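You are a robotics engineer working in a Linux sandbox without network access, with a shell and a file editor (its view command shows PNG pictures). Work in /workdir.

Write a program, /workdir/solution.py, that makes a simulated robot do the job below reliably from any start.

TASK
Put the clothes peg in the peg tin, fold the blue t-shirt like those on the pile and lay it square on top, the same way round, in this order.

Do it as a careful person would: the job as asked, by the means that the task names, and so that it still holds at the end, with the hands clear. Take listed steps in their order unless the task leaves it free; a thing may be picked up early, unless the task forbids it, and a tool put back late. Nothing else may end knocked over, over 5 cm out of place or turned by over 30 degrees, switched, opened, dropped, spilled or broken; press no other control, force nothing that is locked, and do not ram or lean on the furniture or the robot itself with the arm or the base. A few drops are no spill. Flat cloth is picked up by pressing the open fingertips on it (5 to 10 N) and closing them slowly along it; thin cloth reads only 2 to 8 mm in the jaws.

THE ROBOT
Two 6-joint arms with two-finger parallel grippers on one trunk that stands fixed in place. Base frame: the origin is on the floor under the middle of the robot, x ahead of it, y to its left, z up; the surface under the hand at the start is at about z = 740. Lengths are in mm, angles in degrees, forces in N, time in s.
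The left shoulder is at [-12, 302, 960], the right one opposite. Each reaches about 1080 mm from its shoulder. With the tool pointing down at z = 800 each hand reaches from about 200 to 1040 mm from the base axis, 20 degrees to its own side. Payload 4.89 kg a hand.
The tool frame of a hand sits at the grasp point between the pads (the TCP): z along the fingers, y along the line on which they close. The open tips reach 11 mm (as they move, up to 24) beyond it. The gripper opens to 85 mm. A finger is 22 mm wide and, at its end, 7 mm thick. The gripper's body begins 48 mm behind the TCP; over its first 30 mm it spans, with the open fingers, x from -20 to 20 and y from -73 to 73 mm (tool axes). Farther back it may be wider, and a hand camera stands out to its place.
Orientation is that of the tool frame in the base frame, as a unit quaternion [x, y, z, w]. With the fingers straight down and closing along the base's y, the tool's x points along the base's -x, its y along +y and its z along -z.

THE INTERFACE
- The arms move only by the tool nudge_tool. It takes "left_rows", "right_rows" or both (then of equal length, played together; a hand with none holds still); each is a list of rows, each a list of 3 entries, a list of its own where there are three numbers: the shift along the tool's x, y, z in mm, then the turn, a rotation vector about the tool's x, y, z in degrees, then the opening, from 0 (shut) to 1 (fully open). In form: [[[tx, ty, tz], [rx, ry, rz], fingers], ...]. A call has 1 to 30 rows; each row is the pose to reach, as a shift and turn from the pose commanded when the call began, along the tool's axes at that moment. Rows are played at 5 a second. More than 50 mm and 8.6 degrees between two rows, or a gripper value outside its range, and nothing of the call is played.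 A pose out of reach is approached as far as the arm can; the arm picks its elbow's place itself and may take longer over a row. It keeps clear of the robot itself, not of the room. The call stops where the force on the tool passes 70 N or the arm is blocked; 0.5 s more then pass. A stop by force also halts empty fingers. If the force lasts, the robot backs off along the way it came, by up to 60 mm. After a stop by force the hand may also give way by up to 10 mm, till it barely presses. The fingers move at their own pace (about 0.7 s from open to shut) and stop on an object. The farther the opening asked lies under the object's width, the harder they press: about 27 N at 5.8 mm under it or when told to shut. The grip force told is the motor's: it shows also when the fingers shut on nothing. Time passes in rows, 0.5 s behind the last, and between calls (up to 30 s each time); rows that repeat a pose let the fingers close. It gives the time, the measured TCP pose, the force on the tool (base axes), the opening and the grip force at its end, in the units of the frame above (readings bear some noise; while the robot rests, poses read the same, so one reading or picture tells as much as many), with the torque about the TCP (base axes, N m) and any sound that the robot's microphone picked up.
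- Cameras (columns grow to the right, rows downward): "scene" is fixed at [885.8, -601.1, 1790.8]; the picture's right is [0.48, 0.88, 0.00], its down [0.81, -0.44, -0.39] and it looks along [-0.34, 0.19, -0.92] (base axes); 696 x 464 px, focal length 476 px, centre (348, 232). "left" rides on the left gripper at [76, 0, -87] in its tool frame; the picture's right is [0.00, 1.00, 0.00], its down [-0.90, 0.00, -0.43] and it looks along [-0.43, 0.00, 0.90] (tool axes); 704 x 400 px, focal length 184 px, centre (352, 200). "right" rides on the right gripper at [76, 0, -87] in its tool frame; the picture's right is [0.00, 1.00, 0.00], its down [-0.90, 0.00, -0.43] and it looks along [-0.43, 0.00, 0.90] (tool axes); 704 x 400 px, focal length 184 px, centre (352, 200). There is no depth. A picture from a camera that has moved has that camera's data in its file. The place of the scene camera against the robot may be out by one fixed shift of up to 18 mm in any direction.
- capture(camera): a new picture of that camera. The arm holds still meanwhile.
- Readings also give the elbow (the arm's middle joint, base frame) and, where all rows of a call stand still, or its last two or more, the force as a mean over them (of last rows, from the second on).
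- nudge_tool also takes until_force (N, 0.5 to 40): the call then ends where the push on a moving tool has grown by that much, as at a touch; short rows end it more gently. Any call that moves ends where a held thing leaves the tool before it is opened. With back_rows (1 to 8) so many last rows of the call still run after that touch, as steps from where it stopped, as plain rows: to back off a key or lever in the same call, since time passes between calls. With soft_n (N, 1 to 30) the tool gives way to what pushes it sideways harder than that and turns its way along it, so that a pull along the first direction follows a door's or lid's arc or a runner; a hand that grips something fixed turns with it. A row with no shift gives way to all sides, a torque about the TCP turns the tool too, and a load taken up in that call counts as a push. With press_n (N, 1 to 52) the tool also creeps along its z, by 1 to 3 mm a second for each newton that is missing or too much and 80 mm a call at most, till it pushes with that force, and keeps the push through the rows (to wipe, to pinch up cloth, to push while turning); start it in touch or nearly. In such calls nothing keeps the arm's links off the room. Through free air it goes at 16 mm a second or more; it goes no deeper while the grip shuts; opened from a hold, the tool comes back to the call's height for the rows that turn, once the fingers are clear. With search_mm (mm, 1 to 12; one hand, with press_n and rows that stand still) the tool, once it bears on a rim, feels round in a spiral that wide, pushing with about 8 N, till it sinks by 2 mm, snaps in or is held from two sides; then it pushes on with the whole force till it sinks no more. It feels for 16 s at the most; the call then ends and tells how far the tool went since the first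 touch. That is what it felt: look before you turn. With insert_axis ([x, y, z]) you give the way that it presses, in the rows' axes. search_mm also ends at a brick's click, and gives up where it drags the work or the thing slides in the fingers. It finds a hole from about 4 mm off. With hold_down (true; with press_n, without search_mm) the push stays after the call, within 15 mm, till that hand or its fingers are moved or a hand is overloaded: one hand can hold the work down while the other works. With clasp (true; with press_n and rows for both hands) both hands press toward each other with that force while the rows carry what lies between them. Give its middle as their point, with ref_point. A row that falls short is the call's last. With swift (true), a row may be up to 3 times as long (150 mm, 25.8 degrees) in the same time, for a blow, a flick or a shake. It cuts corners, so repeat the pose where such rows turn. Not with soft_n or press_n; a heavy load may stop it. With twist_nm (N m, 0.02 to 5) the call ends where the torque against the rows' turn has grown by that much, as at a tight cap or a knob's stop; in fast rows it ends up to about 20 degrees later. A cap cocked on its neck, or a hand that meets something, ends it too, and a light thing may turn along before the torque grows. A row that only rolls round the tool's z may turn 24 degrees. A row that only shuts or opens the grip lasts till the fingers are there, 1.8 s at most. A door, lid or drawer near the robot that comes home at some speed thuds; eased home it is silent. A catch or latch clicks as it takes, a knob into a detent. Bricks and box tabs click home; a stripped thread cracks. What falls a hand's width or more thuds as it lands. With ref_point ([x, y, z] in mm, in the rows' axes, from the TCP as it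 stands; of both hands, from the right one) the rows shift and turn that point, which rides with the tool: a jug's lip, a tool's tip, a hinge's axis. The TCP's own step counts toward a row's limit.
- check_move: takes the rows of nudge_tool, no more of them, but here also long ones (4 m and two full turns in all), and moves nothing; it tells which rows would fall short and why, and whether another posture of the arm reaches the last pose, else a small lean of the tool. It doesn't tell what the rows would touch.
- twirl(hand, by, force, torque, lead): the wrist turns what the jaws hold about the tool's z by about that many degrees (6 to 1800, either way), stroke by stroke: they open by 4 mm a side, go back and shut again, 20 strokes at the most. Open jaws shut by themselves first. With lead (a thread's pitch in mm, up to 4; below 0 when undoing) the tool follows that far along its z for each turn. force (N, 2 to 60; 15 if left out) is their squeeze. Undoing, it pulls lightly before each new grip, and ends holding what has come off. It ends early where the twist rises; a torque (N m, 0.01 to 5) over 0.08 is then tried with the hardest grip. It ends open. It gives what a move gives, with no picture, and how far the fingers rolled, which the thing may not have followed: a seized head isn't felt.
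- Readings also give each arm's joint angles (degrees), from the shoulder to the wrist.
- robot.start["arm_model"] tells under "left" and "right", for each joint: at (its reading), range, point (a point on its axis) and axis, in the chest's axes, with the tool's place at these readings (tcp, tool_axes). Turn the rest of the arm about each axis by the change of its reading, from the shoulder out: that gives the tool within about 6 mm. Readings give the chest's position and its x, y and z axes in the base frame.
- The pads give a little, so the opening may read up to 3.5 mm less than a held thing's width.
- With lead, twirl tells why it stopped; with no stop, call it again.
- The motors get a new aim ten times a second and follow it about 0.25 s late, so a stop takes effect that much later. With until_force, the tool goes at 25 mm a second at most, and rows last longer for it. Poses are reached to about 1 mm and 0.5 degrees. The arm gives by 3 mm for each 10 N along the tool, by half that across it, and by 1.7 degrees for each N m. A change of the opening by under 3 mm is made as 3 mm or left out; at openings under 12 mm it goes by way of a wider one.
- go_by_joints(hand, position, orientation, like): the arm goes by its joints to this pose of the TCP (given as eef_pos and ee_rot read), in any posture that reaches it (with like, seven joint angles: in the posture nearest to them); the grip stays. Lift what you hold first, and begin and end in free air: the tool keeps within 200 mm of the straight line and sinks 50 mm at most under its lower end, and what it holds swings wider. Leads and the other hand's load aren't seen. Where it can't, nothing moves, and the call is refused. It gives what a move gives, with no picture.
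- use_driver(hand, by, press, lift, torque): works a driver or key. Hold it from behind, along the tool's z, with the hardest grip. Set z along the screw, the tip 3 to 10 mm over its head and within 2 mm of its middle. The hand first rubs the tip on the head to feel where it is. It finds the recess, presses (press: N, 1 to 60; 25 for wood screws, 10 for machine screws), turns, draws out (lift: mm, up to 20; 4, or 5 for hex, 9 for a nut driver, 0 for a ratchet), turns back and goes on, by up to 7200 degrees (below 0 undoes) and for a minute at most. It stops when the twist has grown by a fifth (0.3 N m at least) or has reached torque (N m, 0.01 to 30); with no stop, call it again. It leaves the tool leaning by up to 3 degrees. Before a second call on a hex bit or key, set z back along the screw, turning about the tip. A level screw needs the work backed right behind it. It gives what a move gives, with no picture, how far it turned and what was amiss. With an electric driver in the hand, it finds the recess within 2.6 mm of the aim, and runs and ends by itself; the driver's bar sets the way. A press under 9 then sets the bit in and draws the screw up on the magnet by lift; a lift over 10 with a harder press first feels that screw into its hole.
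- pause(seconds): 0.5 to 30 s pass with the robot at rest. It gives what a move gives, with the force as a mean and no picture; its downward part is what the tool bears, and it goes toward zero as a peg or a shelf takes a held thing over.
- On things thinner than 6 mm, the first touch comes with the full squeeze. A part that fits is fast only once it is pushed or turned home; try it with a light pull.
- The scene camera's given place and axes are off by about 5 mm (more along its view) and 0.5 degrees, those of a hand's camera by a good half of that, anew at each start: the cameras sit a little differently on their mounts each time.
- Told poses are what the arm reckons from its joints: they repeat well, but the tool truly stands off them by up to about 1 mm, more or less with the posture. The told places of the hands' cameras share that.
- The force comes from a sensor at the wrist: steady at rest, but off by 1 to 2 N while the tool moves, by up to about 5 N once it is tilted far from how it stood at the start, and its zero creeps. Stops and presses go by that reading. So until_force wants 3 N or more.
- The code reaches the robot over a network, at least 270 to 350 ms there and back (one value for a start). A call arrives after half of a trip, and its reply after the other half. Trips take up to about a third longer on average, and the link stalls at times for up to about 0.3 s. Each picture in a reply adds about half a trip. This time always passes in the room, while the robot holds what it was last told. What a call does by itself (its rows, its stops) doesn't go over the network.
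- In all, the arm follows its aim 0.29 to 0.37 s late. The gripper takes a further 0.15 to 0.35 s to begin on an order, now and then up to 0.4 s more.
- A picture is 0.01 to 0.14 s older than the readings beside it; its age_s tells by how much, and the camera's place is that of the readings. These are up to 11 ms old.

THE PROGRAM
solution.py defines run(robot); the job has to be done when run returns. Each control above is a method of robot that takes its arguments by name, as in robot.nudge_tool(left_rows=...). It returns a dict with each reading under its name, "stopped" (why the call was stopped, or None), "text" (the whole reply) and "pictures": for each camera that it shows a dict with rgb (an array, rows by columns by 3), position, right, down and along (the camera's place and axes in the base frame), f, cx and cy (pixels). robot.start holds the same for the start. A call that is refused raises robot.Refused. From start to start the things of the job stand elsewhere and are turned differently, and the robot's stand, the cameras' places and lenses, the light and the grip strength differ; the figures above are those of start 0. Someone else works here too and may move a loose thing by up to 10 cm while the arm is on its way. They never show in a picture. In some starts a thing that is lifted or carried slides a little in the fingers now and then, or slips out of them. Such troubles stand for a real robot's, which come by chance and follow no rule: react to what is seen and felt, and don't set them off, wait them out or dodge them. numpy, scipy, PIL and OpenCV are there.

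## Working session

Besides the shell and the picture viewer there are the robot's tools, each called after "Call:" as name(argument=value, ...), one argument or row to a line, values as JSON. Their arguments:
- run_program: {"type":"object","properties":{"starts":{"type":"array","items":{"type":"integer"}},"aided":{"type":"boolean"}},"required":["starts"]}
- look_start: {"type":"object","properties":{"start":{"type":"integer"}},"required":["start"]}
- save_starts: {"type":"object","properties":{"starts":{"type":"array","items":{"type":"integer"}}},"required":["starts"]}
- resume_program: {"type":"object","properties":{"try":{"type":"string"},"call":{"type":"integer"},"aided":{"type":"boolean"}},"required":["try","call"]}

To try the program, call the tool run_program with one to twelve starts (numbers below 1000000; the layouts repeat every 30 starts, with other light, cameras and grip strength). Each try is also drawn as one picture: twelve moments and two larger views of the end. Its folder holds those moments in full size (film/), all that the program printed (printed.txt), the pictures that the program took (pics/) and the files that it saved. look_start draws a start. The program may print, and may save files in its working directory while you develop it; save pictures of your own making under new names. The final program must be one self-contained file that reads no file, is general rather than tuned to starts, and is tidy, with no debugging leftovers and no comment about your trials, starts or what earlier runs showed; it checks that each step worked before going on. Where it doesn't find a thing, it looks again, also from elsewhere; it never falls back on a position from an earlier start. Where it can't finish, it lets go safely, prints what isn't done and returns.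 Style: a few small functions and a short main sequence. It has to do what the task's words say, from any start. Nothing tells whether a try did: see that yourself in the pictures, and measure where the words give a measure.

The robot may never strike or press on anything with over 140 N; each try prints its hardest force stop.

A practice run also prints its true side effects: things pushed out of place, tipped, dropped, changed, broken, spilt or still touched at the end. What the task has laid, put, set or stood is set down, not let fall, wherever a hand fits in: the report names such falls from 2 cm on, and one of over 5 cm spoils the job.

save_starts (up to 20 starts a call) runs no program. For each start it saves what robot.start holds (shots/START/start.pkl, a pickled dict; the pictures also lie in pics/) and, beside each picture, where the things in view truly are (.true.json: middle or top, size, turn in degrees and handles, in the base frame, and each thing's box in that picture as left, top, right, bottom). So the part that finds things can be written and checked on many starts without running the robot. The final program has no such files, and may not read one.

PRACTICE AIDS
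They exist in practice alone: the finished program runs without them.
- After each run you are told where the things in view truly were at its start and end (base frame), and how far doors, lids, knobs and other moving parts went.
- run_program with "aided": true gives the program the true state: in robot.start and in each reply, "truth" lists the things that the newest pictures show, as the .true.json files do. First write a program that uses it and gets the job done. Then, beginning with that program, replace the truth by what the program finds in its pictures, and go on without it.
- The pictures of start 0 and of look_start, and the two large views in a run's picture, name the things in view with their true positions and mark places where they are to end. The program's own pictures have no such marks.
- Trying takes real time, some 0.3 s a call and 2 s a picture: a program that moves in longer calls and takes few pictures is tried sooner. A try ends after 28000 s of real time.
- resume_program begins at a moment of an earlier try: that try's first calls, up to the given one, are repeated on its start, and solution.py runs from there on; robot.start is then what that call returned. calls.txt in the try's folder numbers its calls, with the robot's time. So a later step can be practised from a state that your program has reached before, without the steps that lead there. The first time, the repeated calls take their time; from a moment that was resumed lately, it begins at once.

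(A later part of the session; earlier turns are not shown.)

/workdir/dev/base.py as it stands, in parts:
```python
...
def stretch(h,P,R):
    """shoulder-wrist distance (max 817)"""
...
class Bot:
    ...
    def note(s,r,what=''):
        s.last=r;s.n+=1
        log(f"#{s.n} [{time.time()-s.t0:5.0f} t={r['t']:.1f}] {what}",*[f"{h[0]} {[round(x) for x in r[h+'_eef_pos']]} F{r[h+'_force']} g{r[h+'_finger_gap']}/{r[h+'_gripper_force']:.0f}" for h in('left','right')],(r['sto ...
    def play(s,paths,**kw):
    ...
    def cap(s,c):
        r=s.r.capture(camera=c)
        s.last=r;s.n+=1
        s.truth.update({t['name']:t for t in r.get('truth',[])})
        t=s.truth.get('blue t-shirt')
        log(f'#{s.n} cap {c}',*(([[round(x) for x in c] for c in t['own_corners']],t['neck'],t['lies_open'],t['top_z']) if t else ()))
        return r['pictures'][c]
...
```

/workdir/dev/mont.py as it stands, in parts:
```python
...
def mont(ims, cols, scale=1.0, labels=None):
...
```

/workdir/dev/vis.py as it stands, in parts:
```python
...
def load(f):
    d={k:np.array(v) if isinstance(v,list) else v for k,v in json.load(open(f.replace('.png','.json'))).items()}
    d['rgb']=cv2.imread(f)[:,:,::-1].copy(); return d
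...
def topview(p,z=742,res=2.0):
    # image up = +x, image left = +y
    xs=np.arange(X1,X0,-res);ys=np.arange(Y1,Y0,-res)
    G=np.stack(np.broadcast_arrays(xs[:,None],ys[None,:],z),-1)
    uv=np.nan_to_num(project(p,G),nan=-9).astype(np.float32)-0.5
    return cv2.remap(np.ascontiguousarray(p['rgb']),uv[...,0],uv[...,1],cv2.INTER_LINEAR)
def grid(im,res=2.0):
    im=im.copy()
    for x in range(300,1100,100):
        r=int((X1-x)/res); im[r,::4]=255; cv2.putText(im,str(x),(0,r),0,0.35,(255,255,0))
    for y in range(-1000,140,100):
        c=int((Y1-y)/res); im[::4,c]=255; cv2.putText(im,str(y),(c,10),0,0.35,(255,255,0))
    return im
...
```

Call:
run_program(
  starts=[0,1,2,4,3,5,6,14],
  aided=true,
)

```text
start 0: the program crashed; ended at 6 s after 3 calls; force stops 0; side effects: none; picture: runs/006_start0/film.png
truly, at the start (base frame, mm): clothes peg middle [554.0, -98.0, 748.0], turned -100.0 degrees; peg tin middle [722.0, -810.0, 765.0], turned -93.0 degrees; blue t-shirt middle [557.0, -367.0, 774.0], its own corners (two of the hem, then the upper outer ends) [[565.0, -323.0, 741.0], [585.0, -374.0, 742.0], [568.0, -483.0, 741.0], [500.0, -327.0, 741.0]], the middle of its top edge [557.0, -396.0, 796.0], 18% lying open; folded t-shirt middle [496.0, -799.0, 771.0], turned -95.0 degrees; folded t-shirt middle [498.0, -803.0, 750.0], turned -96.0 degrees; coffee jug middle [827.0, 200.0, 975.0], turned 0.0 degrees
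truly, at the end (base frame, mm): clothes peg middle [554.0, -98.0, 748.0], turned -100.0 degrees; peg tin middle [722.0, -810.0, 765.0], turned -93.0 degrees; blue t-shirt middle [557.0, -367.0, 774.0], its own corners (two of the hem, then the upper outer ends) [[565.0, -323.0, 741.0], [585.0, -374.0, 742.0], [568.0, -483.0, 741.0], [500.0, -327.0, 741.0]], the middle of its top edge [557.0, -396.0, 796.0], 18% lying open; tablet dish middle [690.0, 395.0, 910.0], turned 180.0 degrees; coffee jug middle [827.0, 200.0, 975.0], turned 0.0 degrees
Traceback (most recent call last):
  File "solution.py", line 16, in run
    peg_aided(b)
    ~~~~~~~~~^^^
  File "/workdir/dev/base.py", line 98, in peg_aided
    b.go(right=((x,y,767),));b.jaws(right=0)
    ~~~~^^^^^^^^^^^^^^^^^^^^
  File "/workdir/dev/base.py", line 59, in go
    cur={h:(*s.pose(h),s.grip[h]) for h in W}
             ~~~~~~^^^
  File "/workdir/dev/base.py", line 33, in pose
    def pose(s,h): return np.array(s.last[h+'_eef_pos'],float),Rot.from_quat(s.last[h+'_ee_rot'])
                                   ~~~~~~^^^^^^^^^^^^^^
KeyError: 'right_eef_pos'

start 1: the program crashed; ended at 9 s after 3 calls; force stops 0; side effects: none; picture: runs/006_start1/film.png
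truly, at the start (base frame, mm): clothes peg middle [564.0, -149.0, 748.0], turned -67.0 degrees; peg tin middle [724.0, -800.0, 765.0], turned -90.0 degrees; blue t-shirt middle [561.0, -371.0, 772.0], its own corners (two of the hem, then the upper outer ends) [[482.0, -375.0, 741.0], [554.0, -367.0, 741.0], [610.0, -469.0, 741.0], [506.0, -294.0, 741.0]], the middle of its top edge [645.0, -394.0, 745.0], 20% lying open; folded t-shirt middle [484.0, -789.0, 771.0], turned -89.0 degrees; folded t-shirt middle [487.0, -787.0, 750.0], turned -90.0 degrees; coffee jug middle [827.0, 200.0, 975.0], turned 0.0 degrees
truly, at the end (base frame, mm): clothes peg middle [564.0, -149.0, 748.0], turned -67.0 degrees; peg tin middle [724.0, -800.0, 765.0], turned -90.0 degrees; blue t-shirt middle [561.0, -371.0, 772.0], its own corners (two of the hem, then the upper outer ends) [[482.0, -375.0, 741.0], [554.0, -367.0, 741.0], [610.0, -469.0, 741.0], [506.0, -294.0, 741.0]], the middle of its top edge [645.0, -394.0, 745.0], 20% lying open; tablet dish middle [690.0, 395.0, 910.0], turned 180.0 degrees; coffee jug middle [827.0, 200.0, 975.0], turned 0.0 degrees
Traceback (most recent call last):
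  File "solution.py", line 16, in run
    peg_aided(b)
    ~~~~~~~~~^^^
  File "/workdir/dev/base.py", line 98, in peg_aided
    b.go(right=((x,y,767),));b.jaws(right=0)
    ~~~~^^^^^^^^^^^^^^^^^^^^
  File "/workdir/dev/base.py", line 59, in go
    cur={h:(*s.pose(h),s.grip[h]) for h in W}
             ~~~~~~^^^
  File "/workdir/dev/base.py", line 33, in pose
    def pose(s,h): return np.array(s.last[h+'_eef_pos'],float),Rot.from_quat(s.last[h+'_ee_rot'])
                                   ~~~~~~^^^^^^^^^^^^^^
KeyError: 'right_eef_pos'

start 2: the program crashed; ended at 6 s after 3 calls; force stops 0; side effects: none; picture: runs/006_start2/film.png
truly, at the start (base frame, mm): clothes peg middle [525.0, -93.0, 748.0], turned -115.0 degrees; peg tin middle [723.0, -745.0, 765.0], turned -80.0 degrees; blue t-shirt middle [555.0, -389.0, 772.0], its own corners (two of the hem, then the upper outer ends) [[634.0, -385.0, 741.0], [562.0, -393.0, 741.0], [506.0, -291.0, 741.0], [610.0, -466.0, 741.0]], the middle of its top edge [471.0, -366.0, 745.0], 21% lying open; folded t-shirt middle [502.0, -779.0, 771.0], turned -86.0 degrees; folded t-shirt middle [507.0, -776.0, 750.0], turned -87.0 degrees
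truly, at the end (base frame, mm): clothes peg middle [525.0, -93.0, 748.0], turned -115.0 degrees; peg tin middle [723.0, -745.0, 765.0], turned -80.0 degrees; blue t-shirt middle [555.0, -389.0, 772.0], its own corners (two of the hem, then the upper outer ends) [[634.0, -385.0, 741.0], [562.0, -393.0, 741.0], [506.0, -291.0, 741.0], [610.0, -466.0, 741.0]], the middle of its top edge [471.0, -366.0, 745.0], 21% lying open; tablet dish middle [690.0, 395.0, 910.0], turned 180.0 degrees; coffee jug middle [827.0, 200.0, 975.0], turned 0.0 degrees
Traceback (most recent call last):
  File "solution.py", line 16, in run
    peg_aided(b)
    ~~~~~~~~~^^^
  File "/workdir/dev/base.py", line 98, in peg_aided
    b.go(right=((x,y,767),));b.jaws(right=0)
    ~~~~^^^^^^^^^^^^^^^^^^^^
  File "/workdir/dev/base.py", line 59, in go
    cur={h:(*s.pose(h),s.grip[h]) for h in W}
             ~~~~~~^^^
  File "/workdir/dev/base.py", line 33, in pose
    def pose(s,h): return np.array(s.last[h+'_eef_pos'],float),Rot.from_quat(s.last[h+'_ee_rot'])
                                   ~~~~~~^^^^^^^^^^^^^^
KeyError: 'right_eef_pos'

start 4: the program crashed; ended at 6 s after 3 calls; force stops 0; side effects: none; picture: runs/006_start4/film.png
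truly, at the start (base frame, mm): clothes peg middle [518.0, -81.0, 748.0], turned -108.0 degrees; peg tin middle [722.0, -768.0, 765.0], turned -82.0 degrees; blue t-shirt middle [559.0, -393.0, 774.0], its own corners (two of the hem, then the upper outer ends) [[551.0, -437.0, 741.0], [531.0, -386.0, 742.0], [548.0, -277.0, 741.0], [616.0, -433.0, 741.0]], the middle of its top edge [559.0, -364.0, 796.0], 18% lying open; coffee jug middle [827.0, 200.0, 975.0], turned 0.0 degrees; radio tuning knob middle [949.0, 141.0, 956.0], turned to 0.0 degrees (shut 0.0, open 270.0); folded t-shirt middle [496.0, -786.0, 771.0], turned -92.0 degrees; folded t-shirt middle [498.0, -787.0, 750.0], turned -93.0 degrees; radio volume knob middle [949.0, 188.0, 956.0], turned to 0.0 degrees (shut 0.0, open 270.0); tablet dish middle [690.0, 395.0, 910.0], turned 180.0 degrees
truly, at the end (base frame, mm): clothes peg middle [518.0, -81.0, 748.0], turned -108.0 degrees; peg tin middle [722.0, -768.0, 765.0], turned -82.0 degrees; blue t-shirt middle [559.0, -393.0, 774.0], its own corners (two of the hem, then the upper outer ends) [[551.0, -437.0, 741.0], [531.0, -386.0, 742.0], [548.0, -277.0, 741.0], [616.0, -433.0, 741.0]], the middle of its top edge [559.0, -364.0, 796.0], 18% lying open; tablet dish middle [690.0, 395.0, 910.0], turned 180.0 degrees; coffee jug middle [827.0, 200.0, 975.0], turned 0.0 degrees
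truly, parts that move: radio tuning knob turns from 0 (shut) to 270 (open) degrees: 0 at the start, 0 to 0 on the way, 0 at the end; radio volume knob turns from 0 (shut) to 270 (open) degrees: 0 at the start, 0 to 0 on the way, 0 at the end
Traceback (most recent call last):
  File "solution.py", line 16, in run
    peg_aided(b)
    ~~~~~~~~~^^^
  File "/workdir/dev/base.py", line 98, in peg_aided
    b.go(right=((x,y,767),));b.jaws(right=0)
    ~~~~^^^^^^^^^^^^^^^^^^^^
  File "/workdir/dev/base.py", line 59, in go
    cur={h:(*s.pose(h),s.grip[h]) for h in W}
             ~~~~~~^^^
  File "/workdir/dev/base.py", line 33, in pose
    def pose(s,h): return np.array(s.last[h+'_eef_pos'],float),Rot.from_quat(s.last[h+'_ee_rot'])
                                   ~~~~~~^^^^^^^^^^^^^^
KeyError: 'right_eef_pos'

start 3: the program crashed; ended at 7 s after 3 calls; force stops 0; side effects: none; picture: runs/006_start3/film.png
truly, at the start (base frame, mm): clothes peg middle [548.0, -90.0, 748.0], turned -67.0 degrees; peg tin middle [718.0, -754.0, 765.0], turned -99.0 degrees; blue t-shirt middle [555.0, -389.0, 772.0], its own corners (two of the hem, then the upper outer ends) [[634.0, -385.0, 741.0], [562.0, -393.0, 741.0], [506.0, -291.0, 741.0], [610.0, -466.0, 741.0]], the middle of its top edge [471.0, -366.0, 745.0], 21% lying open; folded t-shirt middle [497.0, -839.0, 771.0], turned -86.0 degrees; coffee jug middle [827.0, 200.0, 975.0], turned 0.0 degrees; folded t-shirt middle [501.0, -835.0, 750.0], turned -87.0 degrees
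truly, at the end (base frame, mm): clothes peg middle [548.0, -90.0, 748.0], turned -67.0 degrees; peg tin middle [718.0, -754.0, 765.0], turned -99.0 degrees; blue t-shirt middle [555.0, -389.0, 772.0], its own corners (two of the hem, then the upper outer ends) [[634.0, -385.0, 741.0], [562.0, -393.0, 741.0], [506.0, -291.0, 741.0], [610.0, -466.0, 741.0]], the middle of its top edge [471.0, -366.0, 745.0], 21% lying open; tablet dish middle [690.0, 395.0, 910.0], turned 180.0 degrees; coffee jug middle [827.0, 200.0, 975.0], turned 0.0 degrees
Traceback (most recent call last):
  File "solution.py", line 16, in run
    peg_aided(b)
    ~~~~~~~~~^^^
  File "/workdir/dev/base.py", line 98, in peg_aided
    b.go(right=((x,y,767),));b.jaws(right=0)
    ~~~~^^^^^^^^^^^^^^^^^^^^
  File "/workdir/dev/base.py", line 59, in go
    cur={h:(*s.pose(h),s.grip[h]) for h in W}
             ~~~~~~^^^
  File "/workdir/dev/base.py", line 33, in pose
    def pose(s,h): return np.array(s.last[h+'_eef_pos'],float),Rot.from_quat(s.last[h+'_ee_rot'])
                                   ~~~~~~^^^^^^^^^^^^^^
KeyError: 'right_eef_pos'

start 5: the program crashed; ended at 7 s after 3 calls; force stops 0; side effects: none; picture: runs/006_start5/film.png
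truly, at the start (base frame, mm): clothes peg middle [552.0, -140.0, 748.0], turned -81.0 degrees; peg tin middle [721.0, -800.0, 765.0], turned -85.0 degrees; blue t-shirt middle [561.0, -371.0, 772.0], its own corners (two of the hem, then the upper outer ends) [[482.0, -375.0, 741.0], [554.0, -367.0, 741.0], [610.0, -469.0, 741.0], [506.0, -294.0, 741.0]], the middle of its top edge [645.0, -394.0, 745.0], 20% lying open; folded t-shirt middle [498.0, -812.0, 771.0], turned -93.0 degrees; folded t-shirt middle [500.0, -815.0, 750.0], turned -94.0 degrees; coffee jug middle [827.0, 200.0, 975.0], turned 0.0 degrees
truly, at the end (base frame, mm): clothes peg middle [552.0, -140.0, 748.0], turned -81.0 degrees; peg tin middle [721.0, -800.0, 765.0], turned -85.0 degrees; blue t-shirt middle [561.0, -371.0, 772.0], its own corners (two of the hem, then the upper outer ends) [[482.0, -375.0, 741.0], [554.0, -367.0, 741.0], [610.0, -469.0, 741.0], [506.0, -294.0, 741.0]], the middle of its top edge [645.0, -394.0, 745.0], 20% lying open; tablet dish middle [690.0, 395.0, 910.0], turned 180.0 degrees; coffee jug middle [827.0, 200.0, 975.0], turned 0.0 degrees
Traceback (most recent call last):
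  File "solution.py", line 16, in run
    peg_aided(b)
    ~~~~~~~~~^^^
  File "/workdir/dev/base.py", line 98, in peg_aided
    b.go(right=((x,y,767),));b.jaws(right=0)
    ~~~~^^^^^^^^^^^^^^^^^^^^
  File "/workdir/dev/base.py", line 59, in go
    cur={h:(*s.pose(h),s.grip[h]) for h in W}
             ~~~~~~^^^
  File "/workdir/dev/base.py", line 33, in pose
    def pose(s,h): return np.array(s.last[h+'_eef_pos'],float),Rot.from_quat(s.last[h+'_ee_rot'])
                                   ~~~~~~^^^^^^^^^^^^^^
KeyError: 'right_eef_pos'

start 6: the program crashed; ended at 9 s after 3 calls; force stops 0; side effects: none; picture: runs/006_start6/film.png
truly, at the start (base frame, mm): clothes peg middle [517.0, -83.0, 748.0], turned -63.0 degrees; peg tin middle [718.0, -786.0, 765.0], turned -98.0 degrees; blue t-shirt middle [557.0, -367.0, 774.0], its own corners (two of the hem, then the upper outer ends) [[565.0, -323.0, 741.0], [585.0, -374.0, 742.0], [568.0, -483.0, 741.0], [500.0, -327.0, 741.0]], the middle of its top edge [557.0, -396.0, 796.0], 18% lying open; coffee jug middle [827.0, 200.0, 975.0], turned 0.0 degrees; folded t-shirt middle [502.0, -806.0, 771.0], turned -95.0 degrees; folded t-shirt middle [504.0, -810.0, 750.0], turned -96.0 degrees
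truly, at the end (base frame, mm): clothes peg middle [517.0, -83.0, 748.0], turned -63.0 degrees; peg tin middle [718.0, -786.0, 765.0], turned -98.0 degrees; blue t-shirt middle [557.0, -367.0, 774.0], its own corners (two of the hem, then the upper outer ends) [[565.0, -323.0, 741.0], [585.0, -374.0, 742.0], [568.0, -483.0, 741.0], [500.0, -327.0, 741.0]], the middle of its top edge [557.0, -396.0, 796.0], 18% lying open; tablet dish middle [690.0, 395.0, 910.0], turned 180.0 degrees; coffee jug middle [827.0, 200.0, 975.0], turned 0.0 degrees
Traceback (most recent call last):
  File "solution.py", line 16, in run
    peg_aided(b)
    ~~~~~~~~~^^^
  File "/workdir/dev/base.py", line 98, in peg_aided
    b.go(right=((x,y,767),));b.jaws(right=0)
    ~~~~^^^^^^^^^^^^^^^^^^^^
  File "/workdir/dev/base.py", line 59, in go
    cur={h:(*s.pose(h),s.grip[h]) for h in W}
             ~~~~~~^^^
  File "/workdir/dev/base.py", line 33, in pose
    def pose(s,h): return np.array(s.last[h+'_eef_pos'],float),Rot.from_quat(s.last[h+'_ee_rot'])
                                   ~~~~~~^^^^^^^^^^^^^^
KeyError: 'right_eef_pos'

start 14: the program crashed; ended at 7 s after 3 calls; force stops 0; side effects: none; picture: runs/006_start14/film.png
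truly, at the start (base frame, mm): clothes peg middle [551.0, -54.0, 748.0], turned -80.0 degrees; peg tin middle [712.0, -771.0, 765.0], turned -96.0 degrees; blue t-shirt middle [559.0, -393.0, 774.0], its own corners (two of the hem, then the upper outer ends) [[551.0, -437.0, 741.0], [531.0, -386.0, 742.0], [548.0, -277.0, 741.0], [616.0, -433.0, 741.0]], the middle of its top edge [559.0, -364.0, 796.0], 18% lying open; coffee jug middle [827.0, 200.0, 975.0], turned 0.0 degrees; folded t-shirt middle [488.0, -800.0, 771.0], turned -93.0 degrees; folded t-shirt middle [490.0, -802.0, 750.0], turned -94.0 degrees
truly, at the end (base frame, mm): clothes peg middle [551.0, -54.0, 748.0], turned -80.0 degrees; peg tin middle [712.0, -771.0, 765.0], turned -96.0 degrees; blue t-shirt middle [559.0, -393.0, 774.0], its own corners (two of the hem, then the upper outer ends) [[551.0, -437.0, 741.0], [531.0, -386.0, 742.0], [548.0, -277.0, 741.0], [616.0, -433.0, 741.0]], the middle of its top edge [559.0, -364.0, 796.0], 18% lying open; coffee jug middle [827.0, 200.0, 975.0], turned 0.0 degrees; tablet dish middle [690.0, 395.0, 910.0], turned 180.0 degrees
Traceback (most recent call last):
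  File "solution.py", line 16, in run
    peg_aided(b)
    ~~~~~~~~~^^^
  File "/workdir/dev/base.py", line 98, in peg_aided
    b.go(right=((x,y,767),));b.jaws(right=0)
    ~~~~^^^^^^^^^^^^^^^^^^^^
  File "/workdir/dev/base.py", line 59, in go
    cur={h:(*s.pose(h),s.grip[h]) for h in W}
             ~~~~~~^^^
  File "/workdir/dev/base.py", line 33, in pose
    def pose(s,h): return np.array(s.last[h+'_eef_pos'],float),Rot.from_quat(s.last[h+'_ee_rot'])
                                   ~~~~~~^^^^^^^^^^^^^^
KeyError: 'right_eef_pos'
```

```bash
cd /workdir; sed -i 's/        s.last=r;s.n+=1\n        s.truth/XX/' dev/base.py; python3 - <<'E'
s=open('/workdir/dev/base.py').read()
s=s.replace("""        s.last=r;s.n+=1
        s.truth.update""","""        s.n+=1
        s.truth.update""")
open('/workdir/dev/base.py','w').write(s)
E
cat > dev/mock.py <<'E'
"""kinematic dry run: checks row limits, reach, hand distance. usage: mock.py start [file]"""
import sys,os,pickle,json,runpy,numpy as np
sys.path.insert(0,'/workdir/dev')
from scipy.spatial.transform import Rotation as Rot
from base import stretch
class Refused(Exception): pass
class Mock:
    Refused=Refused
    def __init__(s,n,render=None):
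        s.start=pickle.load(open(f'/workdir/shots/{n%30}/start.pkl','rb'))
        T={}
        for c in['scene','left','right']:
            for t in json.load(open(f'/workdir/shots/{n%30}/pics/000_{c}.true.json'))['things']: T[t['name']+str(t['centre'])]=t
        s.start['truth']=list(T.values());s.st=dict(s.start);s.t=0;s.render=render
    def nudge_tool(s,left_rows=None,right_rows=None,**kw):
        r=dict(s.st)
        if left_rows and right_rows: assert len(left_rows)==len(right_rows)
        for h,rows in(('left',left_rows),('right',right_rows)):
            if not rows: continue
            assert 1<=len(rows)<=30
            json.dumps(rows)
            P=np.array(r[h+'_eef_pos']);R=Rot.from_quat(r[h+'_ee_rot']);p0,r0=P,R;k=3 if kw.get('swift') else 1;worst=0
            for t,rv,g in rows:
                p=P+R.apply(t);q=R*Rot.from_rotvec(rv,degrees=True)
                d=r0.inv()*q;dv=d.as_rotvec(degrees=True)
                assert np.linalg.norm(p-p0)<=50*k and (np.degrees(d.magnitude())<=8.6*k or (np.hypot(*dv[:2])<0.5 and abs(dv[2])<=24)) and 0<=g<=1,(p-p0,dv,g)
                if stretch(h,p,q)>worst: worst=stretch(h,p,q);wp=p
                p0,r0=p,q
            if worst>812: print('REACH',h,wp.round(),round(worst))
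            r[h+'_eef_pos']=p.round(1).tolist();r[h+'_ee_rot']=q.as_quat().tolist();r[h+'_finger_gap']=round(max(4,g*85),1);r[h+'_gripper_force']=25 if g==0 else 0
            n=len(rows)
        s.t+=n*0.2+0.8;r['t']=s.t;r['pictures']={};r['stopped']=None;s.st=r
        return r
    def pause(s,seconds): s.t+=seconds; s.st['t']=s.t; return s.st
    def capture(s,camera):
        s.t+=0.5
        return {'pictures':{camera:s.start['pictures'][camera]},'text':'','stopped':None,'truth':s.start['truth']}
if __name__=='__main__':
    n=int(sys.argv[1]);d=f'/tmp/mock_start{n}';os.makedirs(d,exist_ok=True);os.chdir(d);open('log.txt','w')
    m=Mock(n);runpy.run_path(sys.argv[2] if len(sys.argv)>2 else '/workdir/solution.py')['run'](m);print('time',round(m.t))
E
python3 dev/mock.py 0
```

```text
time 72
```

Call:
run_program(
  starts=[0,1,2,4,3,5,6,14],
  aided=true,
)

```text
start 0: the program ran to its end; ended at 84 s after 35 calls; force stops 0; side effects: none; picture: runs/007_start0/film.png
truly, at the start (base frame, mm): clothes peg middle [554.0, -98.0, 748.0], turned -100.0 degrees; peg tin middle [722.0, -810.0, 765.0], turned -93.0 degrees; blue t-shirt middle [557.0, -367.0, 774.0], its own corners (two of the hem, then the upper outer ends) [[565.0, -323.0, 741.0], [585.0, -374.0, 742.0], [568.0, -483.0, 741.0], [500.0, -327.0, 741.0]], the middle of its top edge [557.0, -396.0, 796.0], 18% lying open; folded t-shirt middle [496.0, -799.0, 771.0], turned -95.0 degrees; folded t-shirt middle [498.0, -803.0, 750.0], turned -96.0 degrees; coffee jug middle [827.0, 200.0, 975.0], turned 0.0 degrees
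truly, at the end (base frame, mm): clothes peg middle [720.0, -810.0, 752.0], turned -100.0 degrees; peg tin middle [722.0, -810.0, 765.0], turned -93.0 degrees; blue t-shirt middle [669.0, -112.0, 757.0], its own corners (two of the hem, then the upper outer ends) [[679.0, -310.0, 753.0], [678.0, -320.0, 762.0], [644.0, -91.0, 741.0], [685.0, -112.0, 741.0]], the middle of its top edge [580.0, 50.0, 743.0], 32% lying open; tablet dish middle [690.0, 395.0, 910.0], turned 180.0 degrees; coffee jug middle [827.0, 200.0, 975.0], turned 0.0 degrees
truly, parts that move: radio tuning knob turns from 0 (shut) to 270 (open) degrees: 0 at the start, 0 to 0 on the way, 0 at the end; radio volume knob turns from 0 (shut) to 270 (open) degrees: 0 at the start, 0 to 0 on the way, 0 at the end

start 1: the program ran to its end; ended at 96 s after 35 calls; force stops 0; side effects: none; picture: runs/007_start1/film.png
truly, at the start (base frame, mm): clothes peg middle [564.0, -149.0, 748.0], turned -67.0 degrees; peg tin middle [724.0, -800.0, 765.0], turned -90.0 degrees; blue t-shirt middle [561.0, -371.0, 772.0], its own corners (two of the hem, then the upper outer ends) [[482.0, -375.0, 741.0], [554.0, -367.0, 741.0], [610.0, -469.0, 741.0], [506.0, -294.0, 741.0]], the middle of its top edge [645.0, -394.0, 745.0], 20% lying open; folded t-shirt middle [484.0, -789.0, 771.0], turned -89.0 degrees; folded t-shirt middle [487.0, -787.0, 750.0], turned -90.0 degrees; coffee jug middle [827.0, 200.0, 975.0], turned 0.0 degrees
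truly, at the end (base frame, mm): clothes peg middle [727.0, -800.0, 752.0], turned -66.0 degrees; peg tin middle [724.0, -800.0, 765.0], turned -90.0 degrees; blue t-shirt middle [476.0, -261.0, 747.0], its own corners (two of the hem, then the upper outer ends) [[423.0, 8.0, 752.0], [529.0, -211.0, 742.0], [424.0, -511.0, 748.0], [672.0, -164.0, 744.0]], the middle of its top edge [574.0, -401.0, 742.0], 59% lying open; tablet dish middle [690.0, 395.0, 910.0], turned 180.0 degrees; coffee jug middle [827.0, 200.0, 975.0], turned 0.0 degrees

start 2: the program ran to its end; ended at 85 s after 35 calls; force stops 0; side effects: none; picture: runs/007_start2/film.png
truly, at the start (base frame, mm): clothes peg middle [525.0, -93.0, 748.0], turned -115.0 degrees; peg tin middle [723.0, -745.0, 765.0], turned -80.0 degrees; blue t-shirt middle [555.0, -389.0, 772.0], its own corners (two of the hem, then the upper outer ends) [[634.0, -385.0, 741.0], [562.0, -393.0, 741.0], [506.0, -291.0, 741.0], [610.0, -466.0, 741.0]], the middle of its top edge [471.0, -366.0, 745.0], 21% lying open; folded t-shirt middle [502.0, -779.0, 771.0], turned -86.0 degrees; folded t-shirt middle [507.0, -776.0, 750.0], turned -87.0 degrees
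truly, at the end (base frame, mm): clothes peg middle [721.0, -745.0, 752.0], turned -115.0 degrees; peg tin middle [723.0, -745.0, 765.0], turned -80.0 degrees; blue t-shirt middle [478.0, -296.0, 747.0], its own corners (two of the hem, then the upper outer ends) [[623.0, -209.0, 757.0], [397.0, -25.0, 755.0], [641.0, -226.0, 743.0], [497.0, -504.0, 741.0]], the middle of its top edge [515.0, -454.0, 742.0], 53% lying open; tablet dish middle [690.0, 395.0, 910.0], turned 180.0 degrees; coffee jug middle [827.0, 200.0, 975.0], turned 0.0 degrees

start 4: the program ran to its end; ended at 99 s after 35 calls; force stops 0; side effects: none; picture: runs/007_start4/film.png
truly, at the start (base frame, mm): clothes peg middle [518.0, -81.0, 748.0], turned -108.0 degrees; peg tin middle [722.0, -768.0, 765.0], turned -82.0 degrees; blue t-shirt middle [559.0, -393.0, 774.0], its own corners (two of the hem, then the upper outer ends) [[551.0, -437.0, 741.0], [531.0, -386.0, 742.0], [548.0, -277.0, 741.0], [616.0, -433.0, 741.0]], the middle of its top edge [559.0, -364.0, 796.0], 18% lying open; coffee jug middle [827.0, 200.0, 975.0], turned 0.0 degrees; radio tuning knob middle [949.0, 141.0, 956.0], turned to 0.0 degrees (shut 0.0, open 270.0); folded t-shirt middle [496.0, -786.0, 771.0], turned -92.0 degrees; folded t-shirt middle [498.0, -787.0, 750.0], turned -93.0 degrees; radio volume knob middle [949.0, 188.0, 956.0], turned to 0.0 degrees (shut 0.0, open 270.0); tablet dish middle [690.0, 395.0, 910.0], turned 180.0 degrees
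truly, at the end (base frame, mm): clothes peg middle [724.0, -769.0, 752.0], turned -108.0 degrees; peg tin middle [722.0, -768.0, 765.0], turned -82.0 degrees; blue t-shirt middle [445.0, -270.0, 749.0], its own corners (two of the hem, then the upper outer ends) [[419.0, -531.0, 742.0], [579.0, -358.0, 742.0], [454.0, -54.0, 741.0], [591.0, -272.0, 751.0]], the middle of its top edge [420.0, -103.0, 774.0], 47% lying open; tablet dish middle [690.0, 395.0, 910.0], turned 180.0 degrees; coffee jug middle [827.0, 200.0, 975.0], turned 0.0 degrees
truly, parts that move: radio tuning knob turns from 0 (shut) to 270 (open) degrees: 0 at the start, 0 to 0 on the way, 0 at the end; radio volume knob turns from 0 (shut) to 270 (open) degrees: 0 at the start, 0 to 0 on the way, 0 at the end

start 3: the program ran to its end; ended at 89 s after 35 calls; force stops 0; side effects: none; picture: runs/007_start3/film.png
truly, at the start (base frame, mm): clothes peg middle [548.0, -90.0, 748.0], turned -67.0 degrees; peg tin middle [718.0, -754.0, 765.0], turned -99.0 degrees; blue t-shirt middle [555.0, -389.0, 772.0], its own corners (two of the hem, then the upper outer ends) [[634.0, -385.0, 741.0], [562.0, -393.0, 741.0], [506.0, -291.0, 741.0], [610.0, -466.0, 741.0]], the middle of its top edge [471.0, -366.0, 745.0], 21% lying open; folded t-shirt middle [497.0, -839.0, 771.0], turned -86.0 degrees; coffee jug middle [827.0, 200.0, 975.0], turned 0.0 degrees; folded t-shirt middle [501.0, -835.0, 750.0], turned -87.0 degrees
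truly, at the end (base frame, mm): clothes peg middle [719.0, -754.0, 752.0], turned -67.0 degrees; peg tin middle [718.0, -754.0, 765.0], turned -99.0 degrees; blue t-shirt middle [461.0, -307.0, 748.0], its own corners (two of the hem, then the upper outer ends) [[583.0, -191.0, 742.0], [419.0, -43.0, 750.0], [622.0, -268.0, 744.0], [510.0, -512.0, 742.0]], the middle of its top edge [470.0, -476.0, 742.0], 52% lying open; tablet dish middle [690.0, 395.0, 910.0], turned 180.0 degrees; coffee jug middle [827.0, 200.0, 975.0], turned 0.0 degrees

start 5: the program ran to its end; ended at 90 s after 35 calls; force stops 0; side effects: none; picture: runs/007_start5/film.png
truly, at the start (base frame, mm): clothes peg middle [552.0, -140.0, 748.0], turned -81.0 degrees; peg tin middle [721.0, -800.0, 765.0], turned -85.0 degrees; blue t-shirt middle [561.0, -371.0, 772.0], its own corners (two of the hem, then the upper outer ends) [[482.0, -375.0, 741.0], [554.0, -367.0, 741.0], [610.0, -469.0, 741.0], [506.0, -294.0, 741.0]], the middle of its top edge [645.0, -394.0, 745.0], 20% lying open; folded t-shirt middle [498.0, -812.0, 771.0], turned -93.0 degrees; folded t-shirt middle [500.0, -815.0, 750.0], turned -94.0 degrees; coffee jug middle [827.0, 200.0, 975.0], turned 0.0 degrees
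truly, at the end (base frame, mm): clothes peg middle [719.0, -799.0, 752.0], turned -81.0 degrees; peg tin middle [721.0, -800.0, 765.0], turned -85.0 degrees; blue t-shirt middle [485.0, -259.0, 748.0], its own corners (two of the hem, then the upper outer ends) [[421.0, -146.0, 741.0], [407.0, 2.0, 758.0], [699.0, -166.0, 745.0], [399.0, -501.0, 747.0]], the middle of its top edge [595.0, -404.0, 742.0], 65% lying open; tablet dish middle [690.0, 395.0, 910.0], turned 180.0 degrees; coffee jug middle [827.0, 200.0, 975.0], turned 0.0 degrees

start 6: the program ran to its end; ended at 90 s after 35 calls; force stops 0; side effects: none; picture: runs/007_start6/film.png
truly, at the start (base frame, mm): clothes peg middle [517.0, -83.0, 748.0], turned -63.0 degrees; peg tin middle [718.0, -786.0, 765.0], turned -98.0 degrees; blue t-shirt middle [557.0, -367.0, 774.0], its own corners (two of the hem, then the upper outer ends) [[565.0, -323.0, 741.0], [585.0, -374.0, 742.0], [568.0, -483.0, 741.0], [500.0, -327.0, 741.0]], the middle of its top edge [557.0, -396.0, 796.0], 18% lying open; coffee jug middle [827.0, 200.0, 975.0], turned 0.0 degrees; folded t-shirt middle [502.0, -806.0, 771.0], turned -95.0 degrees; folded t-shirt middle [504.0, -810.0, 750.0], turned -96.0 degrees
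truly, at the end (base frame, mm): clothes peg middle [721.0, -789.0, 752.0], turned -63.0 degrees; peg tin middle [718.0, -786.0, 765.0], turned -98.0 degrees; blue t-shirt middle [450.0, -282.0, 751.0], its own corners (two of the hem, then the upper outer ends) [[534.0, -454.0, 742.0], [437.0, -517.0, 742.0], [530.0, -206.0, 741.0], [536.0, -130.0, 749.0]], the middle of its top edge [403.0, -83.0, 765.0], 41% lying open; tablet dish middle [690.0, 395.0, 910.0], turned 180.0 degrees; coffee jug middle [827.0, 200.0, 975.0], turned 0.0 degrees

start 14: the program ran to its end; ended at 95 s after 35 calls; force stops 0; side effects: none; picture: runs/007_start14/film.png
truly, at the start (base frame, mm): clothes peg middle [551.0, -54.0, 748.0], turned -80.0 degrees; peg tin middle [712.0, -771.0, 765.0], turned -96.0 degrees; blue t-shirt middle [559.0, -393.0, 774.0], its own corners (two of the hem, then the upper outer ends) [[551.0, -437.0, 741.0], [531.0, -386.0, 742.0], [548.0, -277.0, 741.0], [616.0, -433.0, 741.0]], the middle of its top edge [559.0, -364.0, 796.0], 18% lying open; coffee jug middle [827.0, 200.0, 975.0], turned 0.0 degrees; folded t-shirt middle [488.0, -800.0, 771.0], turned -93.0 degrees; folded t-shirt middle [490.0, -802.0, 750.0], turned -94.0 degrees
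truly, at the end (base frame, mm): clothes peg middle [714.0, -773.0, 752.0], turned -80.0 degrees; peg tin middle [712.0, -771.0, 765.0], turned -96.0 degrees; blue t-shirt middle [442.0, -216.0, 751.0], its own corners (two of the hem, then the upper outer ends) [[438.0, -487.0, 751.0], [554.0, -304.0, 742.0], [451.0, -6.0, 741.0], [558.0, -280.0, 761.0]], the middle of its top edge [453.0, -49.0, 747.0], 43% lying open; tablet dish middle [690.0, 395.0, 910.0], turned 180.0 degrees; coffee jug middle [827.0, 200.0, 975.0], turned 0.0 degrees
```

```bash
cd /workdir; cut -c1-250 runs/007_start0/log.txt
```

```text
#1 [    1 t=2.2]  l [449, 199, 1149] F[0.1, -0.8, -0.2] g85.2/0 r [480, -349, 1049] F[-0.1, 0.2, 0.1] g51.5/0 
#2 [    3 t=5.4]  l [450, 200, 1150] F[0.0, -0.4, -0.2] g85.2/0 r [554, -99, 900] F[-0.4, 0.2, 0.2] g51.5/0 
#3 cap right [[565, -323, 741], [585, -374, 742], [568, -483, 741], [500, -327, 741]] [557.0, -396.0, 796.0] 0.18 857.0
#4 [    5 t=7.5]  l [450, 200, 1150] F[-0.4, 0.0, 0.1] g85.2/0 r [554, -98, 768] F[-0.4, 0.3, 0.6] g51.5/0 
#5 [    6 t=9.3]  l [450, 200, 1150] F[-0.2, -0.2, 0.0] g85.2/0 r [554, -98, 768] F[-0.4, 0.5, 0.3] g17.2/27 
#6 [   10 t=15.6]  l [450, 199, 1150] F[-0.2, 0.3, 0.3] g85.2/0 r [721, -810, 772] F[-0.2, 0.3, 0.2] g17.2/27 
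#7 [   12 t=17.1]  l [450, 200, 1150] F[-0.4, 0.0, -0.1] g85.2/0 r [720, -810, 773] F[0.2, 0.9, 0.3] g34.0/0 
#8 [   13 t=18.9]  l [450, 199, 1150] F[0.3, -0.4, -0.1] g85.2/0 r [721, -810, 951] F[-0.2, 0.5, -0.4] g34.0/0 
#9 [   17 t=22.8]  l [450, 200, 1150] F[0.2, -0.4, 0.1] g85.2/0 r [558, -366, 816] F[-0.3, 0.8, 0.4] g85.2/0 
#10 [   35 t=26.4]  l [450, 200, 1150] F[0.2, -0.3, -0.1] g85.2/0 r [558, -366, 816] F[0.0, 0.6, 0.6] g4.0/26 
#11 [   67 t=31.9]  l [450, 200, 1150] F[0.2, -0.3, 0.2] g85.2/0 r [600, -150, 830] F[0.2, 0.0, -0.1] g4.0/27 
#12 [   79 t=34.1]  l [450, 200, 1150] F[-0.3, -0.2, 0.1] g85.2/0 r [600, -150, 830] F[0.2, 0.2, 0.1] g85.2/0 
#13 [   94 t=37.1]  l [450, 200, 1150] F[0.2, -0.4, -0.3] g85.2/0 r [600, -351, 1150] F[-0.1, 1.4, -0.1] g85.2/0 
#14 cap right [[572, -277, 760], [596, -277, 765], [635, -208, 762], [455, -158, 750]] [624.0, -143.0, 772.0] 0.28 830.0
#15 cap scene [[572, -277, 760], [596, -277, 765], [635, -208, 762], [455, -158, 750]] [624.0, -143.0, 772.0] 0.28 830.0
tip [ 607.94977169 -251.50228311]
#16 [  100 t=42.1]  l [450, 200, 1150] F[-0.1, -0.4, 0.1] g85.2/0 r [608, -252, 766] F[-0.1, 0.3, 3.3] g51.2/1 
#17 [  127 t=45.9] {'press_n': 7} l [450, 200, 1150] F[-0.2, -0.2, 0.0] g85.2/0 r [608, -252, 769] F[-0.9, 0.8, 7.1] g7.5/16 
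#18 [  154 t=49.7]  l [451, 300, 1100] F[-0.6, 1.1, -0.2] g85.2/0 r [562, -152, 1358] F[-0.3, 0.6, -0.6] g7.2/15 
#19 cap left [[552, -179, 1325], [558, -170, 1350], [500, -96, 1026], [518, -166, 1013]] [590.0, -106.0, 942.0] 0.1 1357.0
#20 cap scene [[553, -180, 1325], [559, -170, 1350], [500, -93, 1025], [527, -161, 1011]] [595.0, -93.0, 944.0] 0.1 1357.0
#21 [  189 t=56.1]  l [451, 300, 1100] F[-0.8, 1.4, 0.0] g85.2/0 r [560, -550, 831] F[-0.1, 1.2, 0.8] g7.2/16 
#22 [  207 t=59.1]  l [559, -50, 1100] F[-0.1, 0.2, -0.3] g85.2/0 r [560, -551, 830] F[-0.4, 0.7, 0.7] g7.2/15 
#23 cap left [[540, -572, 793], [556, -569, 823], [485, -244, 769], [513, -264, 741]] [599.0, -170.0, 742.0] 0.35 829.0
#24 cap scene [[540, -572, 793], [556, -569, 822], [485, -244, 769], [513, -264, 741]] [599.0, -170.0, 742.0] 0.35 829.0
tip [ 585.9950495  -182.24752475]
#25 [  236 t=64.2]  l [586, -182, 766] F[-0.2, -0.6, 0.2] g51.2/0 r [560, -551, 830] F[-0.2, 0.5, 0.0] g7.2/16 
#26 [  261 t=68.3] {'press_n': 7} l [586, -182, 766] F[-0.8, -1.7, 7.4] g3.5/27 r [560, -551, 830] F[-0.3, 0.5, 0.4] g7.2/15 
#27 [  282 t=71.5]  l [559, -25, 1198] F[0.7, -15.3, -0.5] g3.5/27 r [560, -496, 1200] F[-0.4, 15.5, -0.4] g7.2/15 
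#28 cap scene [[547, -506, 1156], [557, -514, 1191], [518, -193, 1053], [576, -210, 1020]] [560.0, -13.0, 1182.0] 0.2 1199.0
#29 cap right [[547, -506, 1156], [557, -514, 1192], [520, -193, 1053], [578, -210, 1020]] [560.0, -13.0, 1182.0] 0.2 1199.0
#30 cap left [[547, -506, 1156], [557, -514, 1192], [521, -194, 1053], [579, -210, 1020]] [560.0, -13.0, 1182.0] 0.19 1199.0
#31 [  331 t=76.9]  l [599, -11, 893] F[0.4, -0.7, 0.6] g3.5/27 r [598, -508, 894] F[0.0, 0.9, 0.2] g0.0/22 stopped in row 15 (right hand): the held thing left the tool; the comm
#32 [  342 t=78.9]  l [599, -11, 893] F[0.2, -0.3, 0.1] g84.8/0 r [597, -508, 895] F[0.2, 0.7, 0.0] g84.8/0 
#33 [  344 t=83.1]  l [449, 201, 1151] F[-0.3, 0.0, 0.3] g84.8/0 r [580, -280, 1200] F[-0.5, 1.4, 0.1] g84.8/0 
#34 cap scene [[679, -310, 753], [678, -320, 762], [644, -91, 741], [685, -112, 741]] [580.0, 50.0, 743.0] 0.32 806.0
#35 cap right [[679, -310, 753], [678, -320, 762], [644, -91, 741], [685, -112, 741]] [580.0, 50.0, 743.0] 0.32 806.0
```

```bash
cd /workdir; ls runs/007_start1/pics/*.png | xargs -n1 basename | tr '\n' ' '; cat > dev/show.py <<'E'
"""show.py out cols scale mode(top|raw) files..."""
import sys;sys.path.insert(0,'/workdir/dev')
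from vis import *;from mont import mont
out,cols,scale,mode=sys.argv[1],int(sys.argv[2]),float(sys.argv[3]),sys.argv[4]
fs=sys.argv[5:];ims=[]
for f in fs:
    p=load(f)
    if mode=='raw': im=p['rgb']
    else:
        im=grid(topview(p,742,2/scale),2/scale) if mode.endswith('g') else topview(p,742,2/scale)
        k=scale/2
        if mode.startswith('top'): im=im[int(150*k):int(800*k),int(40*k):int(800*k)]
        if mode.startswith('pile'): im=im[int(400*k):int(780*k),int(770*k):int(1120*k)]
    g=np.clip(255*(im/255.)**0.75,0,255).astype(np.uint8)
    ims.append(g[:,:,::-1].copy())
cv2.imwrite(out,mont(ims,cols,scale if mode=='raw' else 1,[f.replace('runs/','').replace('start','s').replace('pics/','').replace('.png','') for f in fs]))
E
python3 dev/show.py dev/m1.png 4 1.2 top $(for s in 0 1 2 4 3 5 6 14; do ls runs/007_start$s/pics/*right.png | tail -1; done)
python3 dev/show.py dev/m2.png 4 0.68 raw $(for s in 0 1 2 4 3 5 6 14; do ls runs/007_start$s/pics/*left.png | sed -n '2p;4p'; done)
```

```text
000_left.png 000_right.png 000_scene.png 004_right.png 019_right.png 020_scene.png 025_left.png 026_scene.png 030_left.png 031_scene.png 037_scene.png 038_right.png 039_left.png 045_scene.png 046_right.png 
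```

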